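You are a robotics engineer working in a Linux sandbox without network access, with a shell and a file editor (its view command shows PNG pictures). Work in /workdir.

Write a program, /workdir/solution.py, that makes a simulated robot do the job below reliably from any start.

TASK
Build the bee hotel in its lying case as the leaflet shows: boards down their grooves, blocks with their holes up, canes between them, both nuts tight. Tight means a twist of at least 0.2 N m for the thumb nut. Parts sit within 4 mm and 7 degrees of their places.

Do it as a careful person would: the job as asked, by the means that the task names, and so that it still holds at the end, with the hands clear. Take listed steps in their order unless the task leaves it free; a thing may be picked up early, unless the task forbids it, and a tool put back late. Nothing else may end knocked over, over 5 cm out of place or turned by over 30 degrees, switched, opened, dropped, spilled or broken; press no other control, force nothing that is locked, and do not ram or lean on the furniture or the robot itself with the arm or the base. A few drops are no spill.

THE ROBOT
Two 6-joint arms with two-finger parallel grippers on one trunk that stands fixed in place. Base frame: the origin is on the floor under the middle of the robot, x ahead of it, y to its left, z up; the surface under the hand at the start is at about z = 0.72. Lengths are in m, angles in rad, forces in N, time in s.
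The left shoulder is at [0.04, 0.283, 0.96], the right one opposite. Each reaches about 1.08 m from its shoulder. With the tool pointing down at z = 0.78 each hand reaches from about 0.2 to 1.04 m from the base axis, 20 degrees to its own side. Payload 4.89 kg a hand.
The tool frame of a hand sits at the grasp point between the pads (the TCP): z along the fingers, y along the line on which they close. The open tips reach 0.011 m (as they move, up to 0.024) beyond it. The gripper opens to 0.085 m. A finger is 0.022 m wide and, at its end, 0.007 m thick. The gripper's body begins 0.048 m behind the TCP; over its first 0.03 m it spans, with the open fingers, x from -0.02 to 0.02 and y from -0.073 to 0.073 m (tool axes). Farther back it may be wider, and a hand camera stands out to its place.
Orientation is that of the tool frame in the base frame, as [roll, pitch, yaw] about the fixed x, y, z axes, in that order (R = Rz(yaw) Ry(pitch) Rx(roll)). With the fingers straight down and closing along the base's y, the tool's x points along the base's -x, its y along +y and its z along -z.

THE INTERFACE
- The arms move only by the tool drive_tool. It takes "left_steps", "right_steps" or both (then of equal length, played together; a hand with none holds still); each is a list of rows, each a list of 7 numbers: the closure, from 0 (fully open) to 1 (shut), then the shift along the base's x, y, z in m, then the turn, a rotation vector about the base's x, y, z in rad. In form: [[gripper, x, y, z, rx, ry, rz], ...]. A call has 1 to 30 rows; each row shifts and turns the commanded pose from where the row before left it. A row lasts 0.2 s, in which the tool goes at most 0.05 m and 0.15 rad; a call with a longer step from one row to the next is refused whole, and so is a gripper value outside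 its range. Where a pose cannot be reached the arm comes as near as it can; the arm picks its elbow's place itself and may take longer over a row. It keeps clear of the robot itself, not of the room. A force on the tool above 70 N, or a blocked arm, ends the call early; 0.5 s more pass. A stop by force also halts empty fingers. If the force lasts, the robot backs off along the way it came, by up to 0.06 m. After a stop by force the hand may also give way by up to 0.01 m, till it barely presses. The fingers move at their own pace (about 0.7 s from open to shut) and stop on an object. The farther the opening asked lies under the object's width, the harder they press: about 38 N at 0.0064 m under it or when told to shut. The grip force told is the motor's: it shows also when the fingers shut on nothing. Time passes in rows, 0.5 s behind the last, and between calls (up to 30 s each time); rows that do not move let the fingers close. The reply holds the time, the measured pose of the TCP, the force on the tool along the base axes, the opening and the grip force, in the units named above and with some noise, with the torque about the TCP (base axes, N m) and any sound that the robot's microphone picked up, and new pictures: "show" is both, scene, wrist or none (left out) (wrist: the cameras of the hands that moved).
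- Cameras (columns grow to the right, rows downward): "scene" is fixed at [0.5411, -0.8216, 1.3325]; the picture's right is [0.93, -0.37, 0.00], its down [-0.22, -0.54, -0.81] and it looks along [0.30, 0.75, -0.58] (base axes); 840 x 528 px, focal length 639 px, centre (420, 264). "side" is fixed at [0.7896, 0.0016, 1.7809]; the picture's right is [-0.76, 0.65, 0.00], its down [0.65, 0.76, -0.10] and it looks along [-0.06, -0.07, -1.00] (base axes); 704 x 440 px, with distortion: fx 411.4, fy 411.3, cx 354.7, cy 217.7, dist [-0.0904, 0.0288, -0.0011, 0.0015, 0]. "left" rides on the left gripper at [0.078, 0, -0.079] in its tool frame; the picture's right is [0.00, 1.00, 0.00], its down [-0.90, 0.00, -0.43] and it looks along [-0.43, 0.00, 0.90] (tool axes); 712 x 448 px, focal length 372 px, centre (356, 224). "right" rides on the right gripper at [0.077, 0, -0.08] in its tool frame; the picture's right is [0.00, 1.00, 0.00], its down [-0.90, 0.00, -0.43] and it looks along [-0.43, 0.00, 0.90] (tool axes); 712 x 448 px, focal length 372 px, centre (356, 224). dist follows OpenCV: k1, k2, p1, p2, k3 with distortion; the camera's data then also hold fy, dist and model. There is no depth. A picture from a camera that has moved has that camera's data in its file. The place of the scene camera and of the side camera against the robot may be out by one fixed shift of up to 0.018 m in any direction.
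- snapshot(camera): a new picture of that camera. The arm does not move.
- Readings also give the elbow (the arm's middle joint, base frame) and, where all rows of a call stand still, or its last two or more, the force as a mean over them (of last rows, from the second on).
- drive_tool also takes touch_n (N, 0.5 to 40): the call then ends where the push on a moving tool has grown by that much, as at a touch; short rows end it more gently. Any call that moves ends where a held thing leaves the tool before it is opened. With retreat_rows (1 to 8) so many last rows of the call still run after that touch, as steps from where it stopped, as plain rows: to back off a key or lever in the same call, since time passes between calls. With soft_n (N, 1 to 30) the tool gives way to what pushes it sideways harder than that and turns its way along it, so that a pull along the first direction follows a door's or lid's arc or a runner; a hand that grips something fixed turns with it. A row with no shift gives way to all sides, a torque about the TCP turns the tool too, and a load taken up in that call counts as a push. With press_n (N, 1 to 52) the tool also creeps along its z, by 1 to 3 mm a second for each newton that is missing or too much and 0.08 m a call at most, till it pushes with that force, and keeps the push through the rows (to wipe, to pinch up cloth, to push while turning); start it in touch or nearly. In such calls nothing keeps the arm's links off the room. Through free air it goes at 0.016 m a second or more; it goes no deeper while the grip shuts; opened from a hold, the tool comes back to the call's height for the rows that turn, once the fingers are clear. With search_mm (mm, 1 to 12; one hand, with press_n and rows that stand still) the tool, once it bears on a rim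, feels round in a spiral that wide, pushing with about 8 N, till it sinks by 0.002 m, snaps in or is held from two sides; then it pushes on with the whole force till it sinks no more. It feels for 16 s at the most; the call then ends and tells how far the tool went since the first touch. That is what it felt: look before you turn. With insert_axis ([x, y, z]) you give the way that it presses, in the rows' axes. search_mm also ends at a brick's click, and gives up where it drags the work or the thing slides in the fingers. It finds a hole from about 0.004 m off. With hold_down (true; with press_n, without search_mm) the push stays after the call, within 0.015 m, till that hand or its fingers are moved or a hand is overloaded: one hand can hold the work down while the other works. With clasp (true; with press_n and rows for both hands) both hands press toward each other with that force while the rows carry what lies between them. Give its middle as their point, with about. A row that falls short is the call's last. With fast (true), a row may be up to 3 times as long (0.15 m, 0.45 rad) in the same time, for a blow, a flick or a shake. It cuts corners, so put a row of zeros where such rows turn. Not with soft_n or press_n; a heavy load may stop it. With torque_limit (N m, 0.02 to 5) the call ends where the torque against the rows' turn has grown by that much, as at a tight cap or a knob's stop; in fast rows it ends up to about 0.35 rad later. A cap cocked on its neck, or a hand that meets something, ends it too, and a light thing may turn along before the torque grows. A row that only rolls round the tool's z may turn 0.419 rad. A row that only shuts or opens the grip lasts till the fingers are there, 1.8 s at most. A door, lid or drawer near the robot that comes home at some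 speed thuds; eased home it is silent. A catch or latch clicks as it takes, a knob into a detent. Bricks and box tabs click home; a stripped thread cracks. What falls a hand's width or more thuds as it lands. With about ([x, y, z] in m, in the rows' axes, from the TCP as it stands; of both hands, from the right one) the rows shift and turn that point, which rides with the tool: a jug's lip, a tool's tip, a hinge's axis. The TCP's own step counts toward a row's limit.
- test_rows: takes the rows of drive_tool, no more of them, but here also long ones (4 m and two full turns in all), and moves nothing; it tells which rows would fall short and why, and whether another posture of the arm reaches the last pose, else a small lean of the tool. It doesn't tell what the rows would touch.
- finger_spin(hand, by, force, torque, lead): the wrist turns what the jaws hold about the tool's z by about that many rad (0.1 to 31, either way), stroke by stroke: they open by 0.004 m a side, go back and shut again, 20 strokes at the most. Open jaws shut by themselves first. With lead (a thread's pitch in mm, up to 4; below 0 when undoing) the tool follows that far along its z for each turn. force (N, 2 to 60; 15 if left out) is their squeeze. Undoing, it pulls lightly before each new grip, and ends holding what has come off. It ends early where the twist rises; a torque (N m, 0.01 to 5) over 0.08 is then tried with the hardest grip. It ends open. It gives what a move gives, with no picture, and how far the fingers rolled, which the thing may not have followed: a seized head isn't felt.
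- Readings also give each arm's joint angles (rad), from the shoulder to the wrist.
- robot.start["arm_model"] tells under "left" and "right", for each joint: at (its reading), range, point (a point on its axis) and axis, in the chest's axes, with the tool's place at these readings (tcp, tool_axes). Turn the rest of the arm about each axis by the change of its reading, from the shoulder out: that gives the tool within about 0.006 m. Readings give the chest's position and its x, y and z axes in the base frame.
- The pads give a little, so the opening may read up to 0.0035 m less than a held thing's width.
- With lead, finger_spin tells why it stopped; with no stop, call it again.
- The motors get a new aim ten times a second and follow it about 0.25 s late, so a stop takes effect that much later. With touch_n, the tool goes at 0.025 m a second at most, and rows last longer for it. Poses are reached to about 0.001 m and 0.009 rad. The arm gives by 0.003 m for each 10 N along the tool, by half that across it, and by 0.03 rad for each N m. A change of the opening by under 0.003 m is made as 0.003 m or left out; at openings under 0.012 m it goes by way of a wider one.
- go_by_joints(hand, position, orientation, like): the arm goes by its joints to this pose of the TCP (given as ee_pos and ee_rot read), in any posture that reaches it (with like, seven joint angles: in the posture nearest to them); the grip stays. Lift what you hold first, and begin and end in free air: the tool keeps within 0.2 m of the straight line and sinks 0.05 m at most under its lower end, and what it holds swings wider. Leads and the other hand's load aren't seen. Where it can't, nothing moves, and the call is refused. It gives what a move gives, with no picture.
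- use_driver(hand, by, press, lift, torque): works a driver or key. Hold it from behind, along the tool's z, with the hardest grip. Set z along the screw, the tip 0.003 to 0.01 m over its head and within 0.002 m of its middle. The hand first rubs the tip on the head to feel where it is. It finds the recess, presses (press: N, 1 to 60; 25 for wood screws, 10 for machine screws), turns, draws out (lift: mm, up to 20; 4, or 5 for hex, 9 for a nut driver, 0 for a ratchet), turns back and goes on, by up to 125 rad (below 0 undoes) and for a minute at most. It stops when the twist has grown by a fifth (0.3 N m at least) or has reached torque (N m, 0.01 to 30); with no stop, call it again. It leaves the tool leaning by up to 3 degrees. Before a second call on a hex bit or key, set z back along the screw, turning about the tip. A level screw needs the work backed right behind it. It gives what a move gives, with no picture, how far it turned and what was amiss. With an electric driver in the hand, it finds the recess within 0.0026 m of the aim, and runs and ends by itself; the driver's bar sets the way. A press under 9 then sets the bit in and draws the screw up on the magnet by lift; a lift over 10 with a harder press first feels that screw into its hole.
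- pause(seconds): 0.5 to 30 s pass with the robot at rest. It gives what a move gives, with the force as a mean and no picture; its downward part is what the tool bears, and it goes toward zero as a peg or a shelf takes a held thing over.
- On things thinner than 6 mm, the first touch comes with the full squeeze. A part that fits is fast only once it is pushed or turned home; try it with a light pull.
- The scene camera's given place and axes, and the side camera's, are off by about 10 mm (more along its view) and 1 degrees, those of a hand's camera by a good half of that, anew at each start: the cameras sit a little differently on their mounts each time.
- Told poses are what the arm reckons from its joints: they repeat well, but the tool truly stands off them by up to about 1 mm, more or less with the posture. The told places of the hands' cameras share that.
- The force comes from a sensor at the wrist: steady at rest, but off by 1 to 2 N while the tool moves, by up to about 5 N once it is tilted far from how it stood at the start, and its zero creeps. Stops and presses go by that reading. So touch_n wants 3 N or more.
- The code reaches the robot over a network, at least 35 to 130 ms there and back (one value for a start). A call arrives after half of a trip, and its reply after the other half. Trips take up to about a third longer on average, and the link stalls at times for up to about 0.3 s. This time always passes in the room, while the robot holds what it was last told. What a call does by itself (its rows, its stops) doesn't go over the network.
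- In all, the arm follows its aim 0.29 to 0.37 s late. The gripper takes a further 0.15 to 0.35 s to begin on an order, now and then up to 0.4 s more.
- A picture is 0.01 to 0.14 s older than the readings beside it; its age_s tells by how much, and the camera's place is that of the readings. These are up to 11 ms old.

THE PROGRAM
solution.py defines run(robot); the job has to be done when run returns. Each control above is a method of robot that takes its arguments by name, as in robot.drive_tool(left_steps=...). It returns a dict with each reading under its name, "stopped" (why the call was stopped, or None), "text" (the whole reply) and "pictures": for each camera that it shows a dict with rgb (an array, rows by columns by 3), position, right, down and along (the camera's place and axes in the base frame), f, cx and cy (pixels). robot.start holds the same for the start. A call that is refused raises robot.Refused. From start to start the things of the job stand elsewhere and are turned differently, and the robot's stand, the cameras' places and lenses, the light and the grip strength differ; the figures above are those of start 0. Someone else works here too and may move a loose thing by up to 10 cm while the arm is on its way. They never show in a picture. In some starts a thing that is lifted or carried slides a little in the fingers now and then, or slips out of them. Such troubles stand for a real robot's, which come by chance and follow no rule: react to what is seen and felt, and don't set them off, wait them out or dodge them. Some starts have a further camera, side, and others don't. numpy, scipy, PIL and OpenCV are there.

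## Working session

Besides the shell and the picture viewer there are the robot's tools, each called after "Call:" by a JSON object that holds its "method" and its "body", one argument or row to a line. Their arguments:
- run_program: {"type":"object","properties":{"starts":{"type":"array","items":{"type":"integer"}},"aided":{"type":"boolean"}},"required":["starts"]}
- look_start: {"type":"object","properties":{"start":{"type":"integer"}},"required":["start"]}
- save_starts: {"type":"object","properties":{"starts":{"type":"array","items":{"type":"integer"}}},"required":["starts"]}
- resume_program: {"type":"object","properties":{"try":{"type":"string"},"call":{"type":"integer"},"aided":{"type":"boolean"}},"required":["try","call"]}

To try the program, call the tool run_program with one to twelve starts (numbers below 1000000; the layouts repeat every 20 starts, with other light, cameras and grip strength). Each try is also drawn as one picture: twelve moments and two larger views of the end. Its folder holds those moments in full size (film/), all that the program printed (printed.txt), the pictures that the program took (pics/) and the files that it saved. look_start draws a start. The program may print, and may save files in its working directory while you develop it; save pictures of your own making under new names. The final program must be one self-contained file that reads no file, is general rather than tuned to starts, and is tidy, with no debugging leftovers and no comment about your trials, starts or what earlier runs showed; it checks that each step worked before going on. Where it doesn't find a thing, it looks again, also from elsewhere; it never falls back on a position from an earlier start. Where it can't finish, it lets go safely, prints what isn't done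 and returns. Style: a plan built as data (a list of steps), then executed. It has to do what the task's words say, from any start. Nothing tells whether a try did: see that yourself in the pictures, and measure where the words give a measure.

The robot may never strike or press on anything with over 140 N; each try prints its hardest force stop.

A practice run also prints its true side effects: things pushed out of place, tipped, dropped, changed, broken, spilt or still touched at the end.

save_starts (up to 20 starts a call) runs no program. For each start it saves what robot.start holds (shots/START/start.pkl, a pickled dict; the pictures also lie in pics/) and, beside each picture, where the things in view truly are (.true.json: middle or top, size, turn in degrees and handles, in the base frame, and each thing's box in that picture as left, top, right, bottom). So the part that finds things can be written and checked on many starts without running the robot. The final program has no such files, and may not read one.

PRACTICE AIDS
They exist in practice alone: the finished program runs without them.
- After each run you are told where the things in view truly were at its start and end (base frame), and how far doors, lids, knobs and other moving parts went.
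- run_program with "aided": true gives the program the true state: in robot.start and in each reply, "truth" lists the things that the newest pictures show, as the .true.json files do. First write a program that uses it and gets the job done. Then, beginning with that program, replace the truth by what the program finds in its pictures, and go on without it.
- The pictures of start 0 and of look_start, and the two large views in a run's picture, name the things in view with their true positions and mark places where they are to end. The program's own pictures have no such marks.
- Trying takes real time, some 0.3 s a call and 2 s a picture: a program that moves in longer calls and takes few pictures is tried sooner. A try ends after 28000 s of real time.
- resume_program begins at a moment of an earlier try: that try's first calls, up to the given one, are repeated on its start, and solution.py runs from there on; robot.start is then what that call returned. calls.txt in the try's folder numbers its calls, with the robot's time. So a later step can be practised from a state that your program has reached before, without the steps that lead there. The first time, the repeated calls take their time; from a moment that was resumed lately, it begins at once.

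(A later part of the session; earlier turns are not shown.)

```bash
cd /workdir && cat src/60_build.py src/90_plan.py
```

```text
# ------------------------------------------------------------------------------------------------
# The work
# ------------------------------------------------------------------------------------------------
LOOKOUTS = [       # x, y and yaw of the hand: for a first survey, and for further ones
    {"left": [(0.55, 0.18, 0), (0.78, 0.18, 0)],
     "right": [(0.55, -0.15, 0), (0.55, -0.45, 0), (0.8, -0.45, 0), (0.78, -0.15, 0)]},
    {"left": [(0.84, 0.24, 0), (0.84, 0.06, 0), (0.46, 0.06, 0), (0.62, 0.16, 0.9)],
     "right": [(0.84, -0.1, 0), (0.84, -0.3, 0), (0.84, -0.56, 0), (0.62, -0.52, -0.9), (0.46, -0.32, 0)]}]
CALIBRATION_VIEWS = [(2.4, 0.1, (0, 0)), (1.3, 0.06, (0.02, 0)), (0, 0.14, (0.05, 0.07)), (0, 0.05, (0.045, 0)),
                     (0, 0.14, (0.05, -0.07)), (-1.3, 0.06, (0.02, 0)), (-2.4, 0.1, (0.02, 0))]
CASE_MIDDLE = (0, 0.09, 0.06)
THREAD, PITCH = 64.8, 0.001       # the level (mm) at which a nut's thread takes, and its pitch
TIGHT = 0.3                       # the twist to which the nuts are tightened, N m
NUDGES = [(0, 0), (0, 0), (1.3, 0), (-1.3, 0), (0, 1.3), (0, -1.3), (2.6, 0), (-2.6, 0)]     # mm, in the part's frame


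class Trouble(Exception):
    """Something did not go as meant; the step is begun anew."""


class Hold:
    """A part in a hand; `in_hand` is its pose in the tool's frame."""

    def __init__(self, arm, kind, grip, in_hand):
        self.arm, self.kind, self.grip, self.in_hand = arm, kind, grip, in_hand

    @property
    def thing(self):
        return Thing(self.kind, self.arm.pose @ self.in_hand)

    def tool_for(self, pose):
        return pose @ inverse(self.in_hand)

    def measure(self, view):
        """Brings `in_hand` up to date: the part may have slid or swung between the pads."""
        pads = view.tool @ frame(position=(0, 0, tip_reach(self.grip.width) - 0.005))
        spread = np.array([0.003, 0.001, 0.003, 1e-5, 0.03, 1e-5])
        if not self.kind.period:          # of a round part one picture doesn't tell that much
            spread[[0, 3, 4]] = (1e-5, 0.01, 0.03) if self.kind is CANE else 1e-5

        def vary(pose, x):
            return pads @ twist(x) @ inverse(pads) @ pose

        def fitted(pose, reaches):
            return fit(self.kind.shape, pose, [view], (), reaches, vary, spread)[:2]

        known = view.tool @ self.in_hand
        pose, support = fitted(known, (4, 3, 2))
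        slides = [fitted(vary(known, (0, 0, z * MM, 0, swing, 0)), (6, 4, 2.5)) for z in (-7, -3, 3, 6, 9, 13)
                  for swing in ((0,) if self.kind is NUT else (0, -0.07, 0.07, -0.2, 0.2))]
        slid, slid_support = fitted(max(slides, key=lambda result: result[1])[0], (3, 2, 2))
        self.dev = f"H0 {support:.2f} H1 {slid_support:.2f}"
        if slid_support > support + 0.03:
            pose, support = slid, slid_support
        if support > 0.5:
            self.in_hand = inverse(view.tool) @ pose
        return support


class Builder:
    def __init__(self, robot):
        self.left, self.right = self.arms = Arm(robot, "left"), Arm(robot, "right")
        self.bench = Bench()
        self.chooser = Chooser(self.arms, self.bench)
        self.held = None

    # Moving about ----------------------------------------------------------------------------
    def go(self, arm, *targets, **options):
        if not self.feel(arm, *targets, **options):
            raise Trouble(f"the {arm.name} hand did not get there ({arm.stopped})")

    def feel(self, arm, *targets, **options):
        """A move that may end at a touch. Returns whether it went all the way."""
        arrived = arm.move(*targets, **options)
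        if self.held and self.held.arm is arm and ("left the tool" in (arm.stopped or "")
                                                   or arm.gap < self.held.grip.width - 0.005):
            self.bench.lost, self.held = self.held.thing, None
            raise Trouble(f"the {self.bench.lost.kind.name} slipped from the fingers")
        return arrived

    def park(self, arm):
        parking = tool_pose(PARKING[arm.name])
        if np.linalg.norm(arm.aim[:3, 3] - parking[:3, 3]) > 0.01:
            self.go(arm, parking)

    def rise(self, arm):
        """Lifts the hand straight up, till it and what it holds are above everything."""
        lowest = self.held.thing.position[2] if self.held else arm.pose[2, 3] - 0.03
        height = self.bench.carry_height() - lowest
        if height > 0.002:
            self.go(arm, arm.within_reach(raised(arm.aim, min(height, 0.03))), step=0.008)
        if height > 0.032:
            self.go(arm, arm.within_reach(raised(arm.aim, height - 0.03)), step=0.03)

    def visit(self, arm, pose):
        """Takes a picture from a pose, the other arm being out of the way."""
        self.park(self.left if arm is self.right else self.right)
        self.go(arm, pose, rest=3)
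        return arm.look()

    # Looking ---------------------------------------------------------------------------------
    def scan(self, arm, lookouts):
        arm.opening = OPEN
        return [self.visit(arm, tool_pose((x, y, 1.0), yaw)) for x, y, yaw in lookouts[arm.name]]

    def get_bearings(self):
        """Finds the case, calibrates both cameras on it, and then notes where the parts are."""
        bench, survey = self.bench, []
        for arm in self.right, self.left:
            views = self.scan(arm, LOOKOUTS[0])
            arm.camera.table_tone = table_tone(views)
            if bench.case is None and not bench.find_case(views):
                raise Trouble("the case is not to be seen")
            middle = apply(bench.case.pose, CASE_MIDDLE)
            close = [self.visit(arm, arm.viewpoint(middle, *how)) for how in CALIBRATION_VIEWS]
            bench.case.pose, support = calibrate(arm.camera, bench.case.pose, close)
            if support < SURE:
                bench.case = None
                raise Trouble(f"the {arm.name} camera is not calibrated")
            bench.sides[arm is self.left] = table_side(views, arm.side)
            survey += views
        bench.loose = []
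        for kind in CLAY, TIMBER, CANE, GABLE, NUT, SHELF, DIVIDER:
            bench.take_stock(kind, survey)
        for shelf in [thing for thing in bench.loose if thing.kind is SHELF][:1]:
            bench.rack = Thing(RACK, shelf.pose)

    def look_at(self, point, count):
        """Pictures of a place from up to `count` sides, one after the other."""
        for arm, pose in self.chooser.viewpoints(point)[:count]:
            arm.opening = OPEN
            yield self.visit(arm, pose)

    def search(self, kind):
        """Looks for a thing of a kind: first where one got lost, then over the whole table."""
        bench = self.bench
        lost, bench.lost = bench.lost, None
        if lost and any(bench.take_stock(kind, [view]) for view in self.look_at(lost.position, 3)):
            return
        for lookouts in LOOKOUTS[::-1]:
            for arm in self.arms[::-1]:
                if bench.take_stock(kind, self.scan(arm, lookouts)):
                    return
                for hint in bench.hints[:2]:
                    if any(bench.take_stock(kind, [view], hint.position, 0.05) for view in self.look_at(hint.position, 1)):
                        return
        raise Trouble(f"no {kind.name} is to be seen")

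    # Taking and putting down -----------------------------------------------------------------
    def grasp(self, choice):
        """Closes the fingers on a loose thing, after a look from above it and one from between the fingers."""
        arm, thing, grip, bench = choice.arm, choice.thing, choice.grip, self.bench
        thing.pose = choice.pick
        arm.opening = min(OPEN, grip.width + 0.03)
        hover = arm.within_reach(raised(thing.pose @ grip.hold, bench.carry_height() - thing.position[2]))
        if not bench.track(thing, self.visit(arm, hover)):
            raise Trouble(f"the {thing.kind.name} is not where it was")
        arm.opening = grip.width + 0.016
        self.go(arm, raised(thing.pose @ grip.hold, 0.028), step=0.02, rest=2)
        arm.trim()
        self.go(arm, thing.pose @ grip.hold, step=0.005, rest=2, touch_n=5)
        for _ in range(3):
            if not bench.track(thing, arm.look()):
                raise Trouble(f"the {thing.kind.name} is not between the fingers")
            error = inverse(arm.pose) @ thing.pose @ grip.hold
            if abs(error[1, 3]) < 0.0007 and abs(error[0, 3]) < 0.002 and abs(heading(error)) < 0.02:
                break
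            self.go(arm, raised(thing.pose @ grip.hold, 0.005), thing.pose @ grip.hold, step=0.0025, rest=2)
        arm.set_fingers(max(0.0, grip.width - 0.009))
        if abs(arm.gap - grip.width + 0.0005) > 0.003:
            raise Trouble(f"the fingers did not close on the {thing.kind.name}")
        error = inverse(arm.pose) @ thing.pose @ grip.hold
        slant = rotation_between(np.eye(4), error) * [0, 1, 0]
        self.held = Hold(arm, thing.kind, grip, frame(turn(slant), error[:3, 3] * [1, 0, 1]) @ inverse(grip.hold))
        bench.loose.remove(thing)
        if not arm.camera.centred and thing.kind is not NUT:
            self.centre_camera()

    def centre_camera(self):
        """A part just gripped lies midway between the pads; the camera's sideways place is set by that."""
        held, camera = self.held, self.held.arm.camera
        gripped, view = held.in_hand, held.arm.look()
        if held.measure(view) > SURE:
            camera.mount[0] -= np.clip((held.in_hand @ held.grip.hold)[1, 3], -0.002, 0.002)
            camera.centred = True
        held.in_hand = gripped

    def let_go(self):
        arm, width, self.held = self.held.arm, self.held.grip.width, None
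        arm.set_fingers(width + 0.006)
        self.rise(arm)

    def set_down(self, step=None):
        """Stands the held part on a free place of the table."""
        held, arm = self.held, self.held.arm
        pose = self.chooser.free_place(arm, held.kind, held.grip, step)
        if pose is None:
            raise Trouble(f"there is no room to put the {held.kind.name} down")
        self.go(arm, held.tool_for(raised(pose, self.bench.carry_height() - TABLE)), rest=3)
        held.measure(arm.look())
        self.go(arm, held.tool_for(raised(pose, 0.012)), step=0.005, rest=1, touch_n=5)
        self.feel(arm, held.tool_for(raised(pose, -0.006)), step=0.0012, touch_n=3)
        self.bench.loose.append(Thing(held.kind, pose))
        self.let_go()

    def draw_rack(self, step):
        """Draws the rack a little nearer by one of its boards."""
        bench = self.bench
        handle = self.chooser.to_lift([board for board in bench.in_rack() if board.kind is not step.kind])
        motion = None if handle.arm is None else self.chooser.rack_motion(step, handle)
        if motion is None:
            raise Trouble(f"the {step.label} is out of reach")
        self.grasp(handle)
        arm = handle.arm
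        start = arm.aim
        arm.move(raised(start, 0.002), raised(motion @ start, 0.002), motion @ start, step=0.003, touch_n=12)
        motion = arm.pose @ inverse(start)
        bench.loose.append(handle.thing)
        for thing in bench.rack, *bench.in_rack():
            moved = motion @ thing.pose
            thing.pose = flat(*moved[:2, 3], heading(moved), thing.position[2])
        self.let_go()

    def fetch(self, step):
        """Takes up a part for a step; one that no hand can take all the way is first brought nearer."""
        for _ in range(5):
            things = [thing for thing in self.bench.loose if thing.kind is step.kind]
            if self.bench.lost or not things:
                self.search((self.bench.lost or step).kind)
                continue
            choice = self.chooser.to_seat(step, things)
            if choice.arm is not None:
                self.grasp(choice)
                self.rise(choice.arm)
                return choice.place
            relay = self.chooser.to_lift(things)
            if relay.arm is None:
                self.draw_rack(step)
            else:
                self.grasp(relay)
                self.rise(relay.arm)
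                self.set_down(step)
        raise Trouble(f"no hand can bring the {step.label} to its place")

    # Building in -----------------------------------------------------------------------------
    def feel_out(self):
        """Measures in one picture how the held part sits in the fingers and where the case is."""
        held, view = self.held, self.held.arm.look()
        held.quality = held.measure(view)
        if not self.bench.track_case(view, [held.thing]):
            raise Trouble("the case is not to be seen")

    def goal(self, seat, level, nudge=(0, 0)):
        """The tool's pose with the held part over its seat, its foot at a level of the case (mm)."""
        return self.held.tool_for(self.bench.case.pose @ seat @ flat(*np.multiply(nudge, MM), z=level * MM - seat[2, 3]))

    def level(self):
        return (inverse(self.bench.case.pose) @ self.held.thing.pose)[2, 3] / MM

    def lower(self, step, seat, nudge):
        """Lowers the held part past the rims, by feel. Returns whether it got all the way down."""
        arm = self.held.arm
        drop = min(0.013, self.chooser.drop_height(self.goal(seat, seat[2, 3] / MM), self.held.grip))
        bottom = THREAD if step.kind is NUT else (seat[2, 3] + drop) / MM
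        for rim in step.rims:
            if not self.feel(arm, self.goal(seat, rim + 2.5, nudge), self.goal(seat, max(rim - 4, bottom + 1.5), nudge),
                             step=0.0016, touch_n=5):
                return self.level() < bottom + 1.8
        if self.level() > bottom + 7:
            self.feel(arm, self.goal(seat, bottom + 4), step=0.004, touch_n=10)
        for force in 5, 12:
            if self.level() > bottom + 12:
                break
            self.feel(arm, self.goal(seat, bottom - 3 * (drop == 0)), step=0.0015, touch_n=force)
            if self.level() < bottom + 1.8:
                return True
        return False

    def insert(self, step, seat):
        """Brings the held part to its seat, or a nut onto its stud, trying again beside where it catches."""
        arm, bench, rim = self.held.arm, self.bench, step.rims[0]
        self.go(arm, self.goal(seat, (bench.carry_height() - TABLE) / MM + 6), rest=3)
        self.feel_out()
        for nudge in NUDGES:
            if self.level() < rim + 13:
                self.go(arm, raised(arm.aim, (rim + 16 - self.level()) * MM), step=0.006)
            self.go(arm, self.goal(seat, rim + 13, nudge), step=0.006)
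            self.go(arm, self.goal(seat, rim + 7, nudge), step=0.002, rest=3)
            self.feel_out()
            if self.lower(step, seat, nudge):
                bench.built[step.label] = Thing(step.kind, seat)
                return
        raise Trouble(f"the {step.label} does not go in")

    def inspect(self, step, view):
        """How far a built part stands above its seat. One that isn't there is struck off."""
        bench = self.bench
        if not bench.track_case(view):
            raise Trouble("the case is not to be seen")
        height = bench.height_of(step.label, [view])
        if height is None:
            bench.lost = Thing(step.kind, bench.case.pose @ bench.built.pop(step.label).pose)
            raise Trouble(f"the {step.label} is not in its place")
        return height

    def screw_down(self, step):
        """Turns the nut that the hand has just put on its stud, till it is down and tight."""
        arm, grip, bench, self.held = self.held.arm, self.held.grip, self.bench, None
        angle = 2 * np.pi
        for _ in range(5):
            reply = arm.spin(angle, TIGHT, PITCH)
            height = self.inspect(step, arm.look())
            if "torque asked for" in reply and height < 0.002:
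                self.rise(arm)
                return
            nut = raised(bench.case.pose @ step.seat, height + 0.0005)
            target = frame(arm.aim[:3, :3], (nut @ grip.hold)[:3, 3])
            self.go(arm, raised(target, 0.003), target, step=0.0015, rest=2)
            angle = 2 * np.pi * min(3.0, max(height, 0) / PITCH + 1)
        raise Trouble(f"the {step.label} does not get tight")

    def recover(self):
        """Puts down what is held and brings the hands above the work."""
        if self.held:
            self.rise(self.held.arm)
            self.set_down()
        for arm in self.arms:
            if arm.pose[2, 3] - 0.03 < self.bench.carry_height():
                arm.set_fingers(min(OPEN, arm.gap + 0.006))
                self.rise(arm)

    def build_in(self, step):
        if step.label in self.bench.built:
            return
        self.insert(step, self.fetch(step))
        arm = self.held.arm
        if step.kind is NUT:
            self.screw_down(step)
        else:
            self.let_go()
            self.go(arm, rest=2)
            self.inspect(step, arm.look())


# ------------------------------------------------------------------------------------------------
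# The plan
# ------------------------------------------------------------------------------------------------
# seat: the part's pose in the case; rims: the levels (mm) of the edges that its foot has to get past;
# suits: which grips will do
Step = namedtuple("Step", "label kind seat rims suits")
ATTEMPTS = 5


def seat_at(x, y, z, yaw=0.0):
    return flat(x * MM, y * MM, yaw, z * MM)


def any_grip(grip):
    return True


def upright(grip):
    return grip.lean == 0


def across(grip):
    return grip.lean == 0 and grip.width > 0.045


PLAN = [
    Step("shelf", SHELF, seat_at(0, 85, FLOOR), [WALL], any_grip),
    Step("left divider", DIVIDER, seat_at(-30, 39.5, FLOOR, np.pi / 2), [WALL], any_grip),
    Step("right divider", DIVIDER, seat_at(30, 39.5, FLOOR, np.pi / 2), [WALL], any_grip),
    Step("lower timber block", TIMBER, seat_at(-59.5, 19.6, FLOOR), [WALL], across),
    Step("upper timber block", TIMBER, seat_at(59.5, 59.1, FLOOR), [WALL], across),
    Step("upper clay block", CLAY, seat_at(-59.5, 59.1, FLOOR), [72, WALL], across),
    Step("lower clay block", CLAY, seat_at(59.5, 19.8, FLOOR), [72, WALL], across),
    Step("first cane", CANE, seat_at(-12.8, 13.2, FLOOR), [WALL], upright),
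    Step("second cane", CANE, seat_at(-12.8, 65.8, FLOOR), [WALL], upright),
    Step("third cane", CANE, seat_at(12.8, 13.2, FLOOR), [74, WALL], upright),
    Step("fourth cane", CANE, seat_at(12.8, 65.8, FLOOR), [74, WALL], upright),
    Step("fifth cane", CANE, seat_at(-12.8, 39.5, FLOOR), [74, WALL], upright),
    Step("sixth cane", CANE, seat_at(12.8, 39.5, FLOOR), [74, WALL], upright),
    Step("gable", GABLE, seat_at(0, 110, POST), [STUD, WALL], upright),
    Step("left nut", NUT, seat_at(-42, 110, POST + 8), [STUD], upright),
    Step("right nut", NUT, seat_at(42, 110, POST + 8), [STUD], upright),
]


def run(robot):
    builder = Builder(robot)
    builder.get_bearings()
    for step in PLAN:
        for attempt in range(ATTEMPTS):
            try:
                builder.recover()
                builder.build_in(step)
                break
            except Trouble as trouble:
                print(f"{step.label}: {trouble}")
                if "to be seen" in str(trouble) and "case" not in str(trouble):
                    return
        else:
            return
    for arm in builder.arms:
        builder.park(arm)
```

```bash
cd /workdir && cat dev/trace.py dev/lib.py dev/res.py dev/x4.py dev/crop.py dev/ov.py; ls dev runs; cat dev/lg dev/mk.sh
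```

```text
# ---- development trace
import pickle, time, traceback, sys
_LOG = open('log.txt', 'w'); _PICS = []; _S = {'calls': 0, 't': 0.0, 'b': None, 'states': []}
def _w(*a):
    print(f"[{_S['calls']:4d} {_S['t']:6.1f}]", *a, file=_LOG, flush=True)
def _f(v, k=1000, n=1): return '(' + ' '.join(f'{x*k:.{n}f}' for x in v) + ')'
def _p(T): return _f(T[:3, 3]) + _f(Rotation.from_matrix(T[:3, :3]).as_rotvec(), 1000, 0)
def _more(rep): return ' / '.join(l for l in rep['text'].split('\n') if l and not l.startswith(('left_', 'right_', 'chest', 't:')) and 'joints allow' not in l).replace('the force on the tool changed by as much as was asked', 'TOUCH').replace("; the commanded pose now lies on the row's line, as far along as the tool got", '')
class _Robot:
    def __init__(s, r): s._r = r; s.start = r.start; s.Refused = r.Refused
    def __getattr__(s, n):
        def call(**k):
            _S['calls'] += 1
            rep = getattr(s._r, n)(**k); _S['t'] = rep.get('t', _S['t']); _S['truth'] = rep.get('truth') or _S.get('truth'); _S['rep'] = rep
            if n not in ('drive_tool', 'snapshot'):
                h = k.get('hand', 'right'); _w(n, k, _f(rep[h + '_ee_pos']), 'F', _f(rep[h + '_force'], 1), 'M', _f(rep[h + '_wrist_torque'], 1, 2), 'g', rep[h + '_finger_gap'], 'j6', rep[h + '_joint angles'][-1], '|', _more(rep))
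            elif n == 'drive_tool': _S['more'] = _more(rep)[:260]
            return rep
        return call
_drive = Arm.drive
def _drive2(s, poses, **o):
    ok = _drive(s, poses, **o); b = _S['b']; e = ''
    if b.held is not None and b.bench.case is not None: e = 'part ' + _p(inverse(b.bench.case.pose) @ b.held.thing.pose)
    _w(f'  {s.name[0]} n{len(poses)}', ' '.join(f'{k[:2]}{v}' for k, v in o.items()), _f(s.pose[:3, 3]), 'e', _f(s.pose[:3, 3] - poses[-1][:3, 3]), _f(rotation_between(poses[-1], s.pose), 1000, 0), 'F', _f(s.force, 1), 'Mz', f'{s.torque[2]:.2f}', f'g{s.gap*1e3:.1f}/{s.squeeze:.0f}', e, _S.get('more', ''))
    return ok
Arm.drive = _drive2
def _state(b):
    T = lambda t: t and (t.kind.name, t.pose)
    return dict(call=_S['calls'], case=b.bench.case and b.bench.case.pose, rack=b.bench.rack and b.bench.rack.pose, sides=b.bench.sides, loose=[T(t) for t in b.bench.loose], built={k: T(t) for k, t in b.bench.built.items()},
                held=b.held and (b.held.kind.name, b.held.in_hand, b.held.arm.name, tuple(b.held.grip)), cams={a.name: (a.camera.mount.copy(), a.camera.table_tone, a.camera.to_tool, a.opening) for a in b.arms})
_look = Arm.look
def _look2(s):
    v = _look(s); b = _S['b']
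    _PICS.append(dict(_state(b), hand=s.name, tool=s.pose, gap=s.gap, truth=_S.get('truth'), mount=s.camera.mount.copy(), tone=s.camera.table_tone, by=sys._getframe(1).f_code.co_name+'/'+sys._getframe(2).f_code.co_name))
    _w('  look', s.name); return v
Arm.look = _look2
def _wrap(cls, name, say):
    if not hasattr(cls, name): return
    f = getattr(cls, name)
    def g(s, *a, **k):
        t0 = time.process_time()
        try: r = f(s, *a, **k)
        except Trouble as e:
            if not getattr(e, 'told', 0): _w('TROUBLE', name, e); e.told = 1; _S.setdefault('troubles', []).append(_S['calls'])
            raise
        m = say(s, r, *a)
        if m: _w(name, m, f'cpu {time.process_time()-t0:.1f}')
        return r
    setattr(cls, name, g)
_wrap(Builder, 'get_bearings', lambda s, r: f'sides {_f(s.bench.sides)} mounts {_f(s.left.camera.mount)} {_f(s.right.camera.mount)} ' + ' '.join(f'{t.kind.name}{_f(t.position[:2],1000,0)}{t.quality:.2f}' for t in s.bench.loose))
_wrap(Builder, 'fetch', lambda s, r, step: f'==== {step.label}: {s.held.arm.name} lean {np.degrees(s.held.grip.lean):.0f}')
_wrap(Builder, 'feel_out', lambda s, r, *a: f'hand q{s.held.quality:.2f} {_p(s.held.in_hand @ s.held.grip.hold)} case q{s.bench.case.quality:.2f} {_p(s.bench.case.pose)} part {_p(inverse(s.bench.case.pose) @ s.held.thing.pose)}')
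_wrap(Bench, 'track', lambda s, r, t, v: f'{t.kind.name} {r} q{t.quality:.2f} {_p(t.pose)}')
_wrap(Bench, 'take_stock', lambda s, r, k, *a: f'{k.name} ' + ' '.join(f'{_f(t.position,1000,0)}{t.quality:.2f}' for t in r))
_wrap(Bench, 'height_of', lambda s, r, l, *a: f'{l} {r if r is None else round(r*1e3,1)} {[float(x) for x in s.dev[0]]} {_p(s.dev[1])}')
for _n in ('set_down', 'draw_rack', 'search'): _wrap(Builder, _n, lambda *a: 'done')
for _n in ('grasp', 'insert', 'build_in', 'recover'): _wrap(Builder, _n, lambda *a: '')
_init = Builder.__init__
def _init2(s, *a): _S['b'] = s; _init(s, *a)
Builder.__init__ = _init2
def _restore(b, m):
    K = {k.name: k for k in globals().values() if isinstance(k, Kind)}; n = b.bench; T = lambda t: Thing(K[t[0]], t[1])
    n.case, n.rack, n.sides, n.loose, n.built = Thing(CASE, m['case']), Thing(RACK, m['rack']), m['sides'], [T(t) for t in m['loose']], {k: T(t) for k, t in m['built'].items()}
    for a in b.arms: a.camera.mount, a.camera.table_tone, a.camera.to_tool, a.opening = m['cams'][a.name]
    if m['held']: b.held = Hold(getattr(b, m['held'][2]), K[m['held'][0]], Grip(*m['held'][3]), m['held'][1])
    _S['calls'] = m['call']
_run = run
def run(robot):
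    try: _run(_Robot(robot))
    except SystemExit: pass
    except Exception: _w(traceback.format_exc()); print(traceback.format_exc()[-600:])
    pickle.dump(_PICS, open('views.pkl', 'wb')); print('troubles', _S.get('troubles'), 'built', len(_S['b'].bench.built))
from common import *
import time
np.set_printoptions(precision=3,suppress=True,linewidth=170)
for f in sorted(glob.glob('/workdir/src/*.py')): exec(compile(open(f).read(),f,'exec'))
KINDS={'hotel case':CASE,'grooved shelf':SHELF,'divider':DIVIDER,'timber block':TIMBER,'clay block':CLAY,'bamboo cane':CANE,'yellow gable':GABLE,'thumb nut':NUT}
def tthing(t):
    k=KINDS[t['name']]; T=flat(*t['centre'][:2],np.radians(t['yaw']),t['foot_top_z'][0])
    return Thing(k,T@flat(0,{CASE:-.0895,GABLE:-.0225}.get(k,0)))
def mkview(pic,cam,tool,gap,**kw):
    v=View(pic,cam,gap); v.tool=tool; v.rgb=pic['rgb']; v.__dict__.update(kw); return v
def old(run,s):
    D=pickle.load(open(f'/workdir/runs/{run}_start{s}/log.pkl','rb')); C={h:Camera() for h in ('left','right')}; V=[]
    for l in D['log']:
        h=l['hand']
        if run=='006': V.append(mkview(l['pic'],C[h],l['tool'],l['gap'],tag=l['tag'],hand=h))
        else: V.append(mkview(l['rep']['pictures'][h],C[h],frame(Rot.from_euler('xyz',l['move'][h+'_ee_rot']).as_matrix(),l['move'][h+'_ee_pos']),OPEN,tag=l['tag'],hand=h))
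    cal=pickle.load(open('/workdir/dev/'+('cal6.pkl' if run=='006' else 'cal.pkl'),'rb'))
    for h in C:
        C[h].mount[:]=cal[s,h][0]+(0 if run=='006' else np.r_[0,-.0013,.0027,0,0,0])
        P=np.array([(x,y,.72) for x in np.arange(.46,.85,.01) for y in np.arange(-.55,.33,.01)]); ref=[]
        for v in V:
            if v.tag=='survey' and v.hand==h: u=v.project(P); ref.append(v.tones_at(u[v.inside(u)]))
        C[h].table_tone=np.median(np.concatenate(ref),0)
    return V,C,[tthing(t) for t in (D['truth'] if run=='006' else truth(s%20))]
OLD=[('006',s) for s in (2,5,26,50,72,99)]+[('004',s) for s in (0,1,23,44,65,88,113,134,155,177)]
def draw(v,things,others=(),k=2):
    im=cv2.resize(v.rgb,None,fx=k,fy=k,interpolation=cv2.INTER_CUBIC).clip(0,255).astype(np.uint8)
    for sh,T in things:
        e=Edges(v,sh,T,[o for o in others if o[1] is not T],2)
        for u,s,o in zip(v.project(apply(T,e.points)),e.strength,e.offsets):
            cv2.circle(im,tuple(int(round(a)) for a in (u+.5)*k-.5),1,(0,0,255) if s*np.exp(-.5*o*o)>.4 else (255,0,0),-1)
    return im
def rect(v,T,z,ext,res):
    X,Y=np.meshgrid(np.arange(ext[0],ext[1],res),np.arange(ext[3],ext[2],-res))
    return sample(v.rgb,v.project(apply(T,np.dstack([X,Y,0*X+z])*MM)))
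BYNAME={k.name:k for k in KINDS.values()}
class Run:
    def __init__(s,name):
        s.dir=glob.glob(f'/workdir/runs/{name}*')[0] if '_' not in name else f'/workdir/runs/{name}'; s.meta=pickle.load(open(s.dir+'/views.pkl','rb'))
    def at(s,call): return s.view(min(range(len(s.meta)),key=lambda i:abs(s.meta[i]['call']-call)))
    def view(s,i,cam=None):
        m=s.meta[i]; f=sorted((x for x in glob.glob(s.dir+'/pics/*.png') if '/000_' not in x),key=lambda x:int(x.split('/')[-1].split('_')[0]))[i][:-4]; pic=json.load(open(f+'.json')); pic['rgb']=np.array(Image.open(f+'.png').convert('RGB'))
        if cam is None: cam=Camera(); cam.mount=m['mount'].copy(); cam.table_tone=m['tone']
        return mkview(pic,cam,m['tool'],m['gap'],m=m,hand=m['hand'])
# usage: res.py RUN_startS CALL body.py  -> solution.py that resumes with the state of the last picture at or before CALL
import sys,pickle,base64,subprocess
M=pickle.load(open(f'/workdir/runs/{sys.argv[1]}/views.pkl','rb')); m=[x for x in M if x['call']<=int(sys.argv[2])][-1]; m={k:v for k,v in m.items() if k!='truth'}
print('resume at call',m['call'],m['by'],'held',m['held'] and m['held'][0],list(m['built']))
open('/tmp/res_extra.py','w').write(f"\nimport base64\n_M=pickle.loads(base64.b64decode({base64.b64encode(pickle.dumps(m))!r}))\n"+open(sys.argv[3]).read())
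subprocess.run(['/workdir/dev/mk.sh','dev/trace.py','/tmp/res_extra.py'],cwd='/workdir')
def _run(robot):
    B=Builder(robot); _restore(B,_M); arm=B.held.arm; bench=B.bench; B.held=None
    def case(tag):
        v=arm.look(); bench.track_case(v,[Thing(NUT,bench.case.pose@seat_at(-42,110,59))]); _w(tag,_p(bench.case.pose))
    case('start')
    for tq in .15,.3:
        rep=robot.finger_spin(hand=arm.name,by=3.0,force=15,torque=tq,lead=1.0); arm.read(rep); case(f'after {tq}')
    arm.opening=0.0; arm.drive([arm.aim]*3)
    _w('M0',arm.torque)
    for k in range(14):
        arm.drive([frame(turn([0,0,-.03])@arm.aim[:3,:3],arm.aim[:3,3])]*4); _w('M',arm.torque,'yaw',lean_and_yaw(arm.pose)[1])
        if k%4==3: case('turning')
    case('end')
# crop.py RUN:START:CALL ... -> view/a.png, centre crops
import sys; sys.path.insert(0,'/workdir/dev')
from lib import *
full='-f' in sys.argv; A=[a for a in sys.argv[1:] if a[0]!='-']; ims=[]
for a in A:
    r,s,c=a.split(':'); v=Run(f'{r}_start{s}').at(int(c)); im=v.rgb.copy() if full else v.rgb[130:430,196:516].copy()
    cv2.putText(im,f'{s}:{v.m["call"]}',(4,14),0,.5,(255,255,255),1); ims.append(im)
n=2 if full else 4
while len(ims)%n: ims.append(0*ims[0])
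Image.fromarray(np.vstack([np.hstack(ims[i:i+n]) for i in range(0,len(ims),n)])).save('/workdir/view/a.png')
# ov.py RUN:START:CALL ... -> view/a.png, whole pictures with the held part (as known AFTER the next picture unless -n) and the case drawn
import sys; sys.path.insert(0,'/workdir/dev')
from lib import *
A=[a for a in sys.argv[1:] if a[0]!='-']; ims=[]
for a in A:
    r,s,c=a.split(':'); R=Run(f'{r}_start{s}'); v=R.at(int(c)); m=v.m; th=[]
    if m['held']:
        h=Hold(None,BYNAME[m['held'][0]],Grip(*m['held'][3]),m['held'][1])
        if '-n' not in sys.argv: print(a,'measure',round(h.measure(v),2),(h.in_hand@h.grip.hold)[:3,3]*1e3)
        th.append((h.kind.shape,v.tool@h.in_hand))
    b=Bench(); b.case=Thing(CASE,m['case']); b.built={k:Thing(BYNAME[t[0]],t[1]) for k,t in m['built'].items()}
    if '-n' not in sys.argv: print(' case',b.track_case(v,[Thing(h.kind,th[0][1])] if th else []),round(b.case.quality,2))
    th.append(b.case.solid)
    im=draw(v,th,th+[t.solid for t in b.contents()],1); cv2.putText(im,f'{s}:{m["call"]}',(4,14),0,.5,(255,255,255),1); ims.append(im)
while len(ims)%2: ims.append(0*ims[0])
Image.fromarray(np.vstack([np.hstack(ims[i:i+2]) for i in range(0,len(ims),2)])).save('/workdir/view/a.png')
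dev:
cal.pkl
cal0r.npy
cal6.pkl
common.py
crop.py
d6.py
lg
lib.py
lib0.py
m1.py
m2.py
m3.py
m4.py
meas.py
mk.sh
ov.py
ov2.py
res.py
src_old
t.py
t1.py
t2.py
t3.py
t4.py
t5.py
t6.py
t7.py
t8.py
t9.py
trace.py
x1.py
x2.py
x3.py
x4.py

runs:
002_start0
003_start0
004_start0
004_start1
004_start113
004_start134
004_start155
004_start177
004_start23
004_start44
004_start65
004_start88
005_start23
006_start2
006_start26
006_start5
006_start50
006_start72
006_start99
007_start10
007_start12
007_start3
008_start10
008_start12
008_start3
009_start10
009_start3
010_start10
010_start3
011_start21
011_start29
011_start33
011_start38
011_start54
011_start6
012_start54
013_start54
014_start54
015_start200
015_start201
015_start202
015_start203
015_start204
015_start205
015_start206
015_start207
015_start208
015_start209
015_start210
015_start211
#!/bin/bash
# lg RUN START FROM TO [width]
awk -F'[][]' -v a=$3 -v b=$4 '{split($2,x," "); if (x[1]>=a && x[1]<=b) print}' /workdir/runs/$1_start$2/log.txt | sed -E 's/stopped in row ([0-9]+) \((left|right) hand\):/@\1/; s/; the commanded pose is now the measured one//; s/ cpu [0-9.]+$//; s/^\[ */[/; s/  +/ /g' | grep -v " look " | cut -c1-${5:-190}
#!/bin/bash
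# mk.sh extra...: concatenates the sources (and extra dev files) into solution.py
cd /workdir; cat src/*.py "$@" > solution.py; python3 -m py_compile solution.py
```

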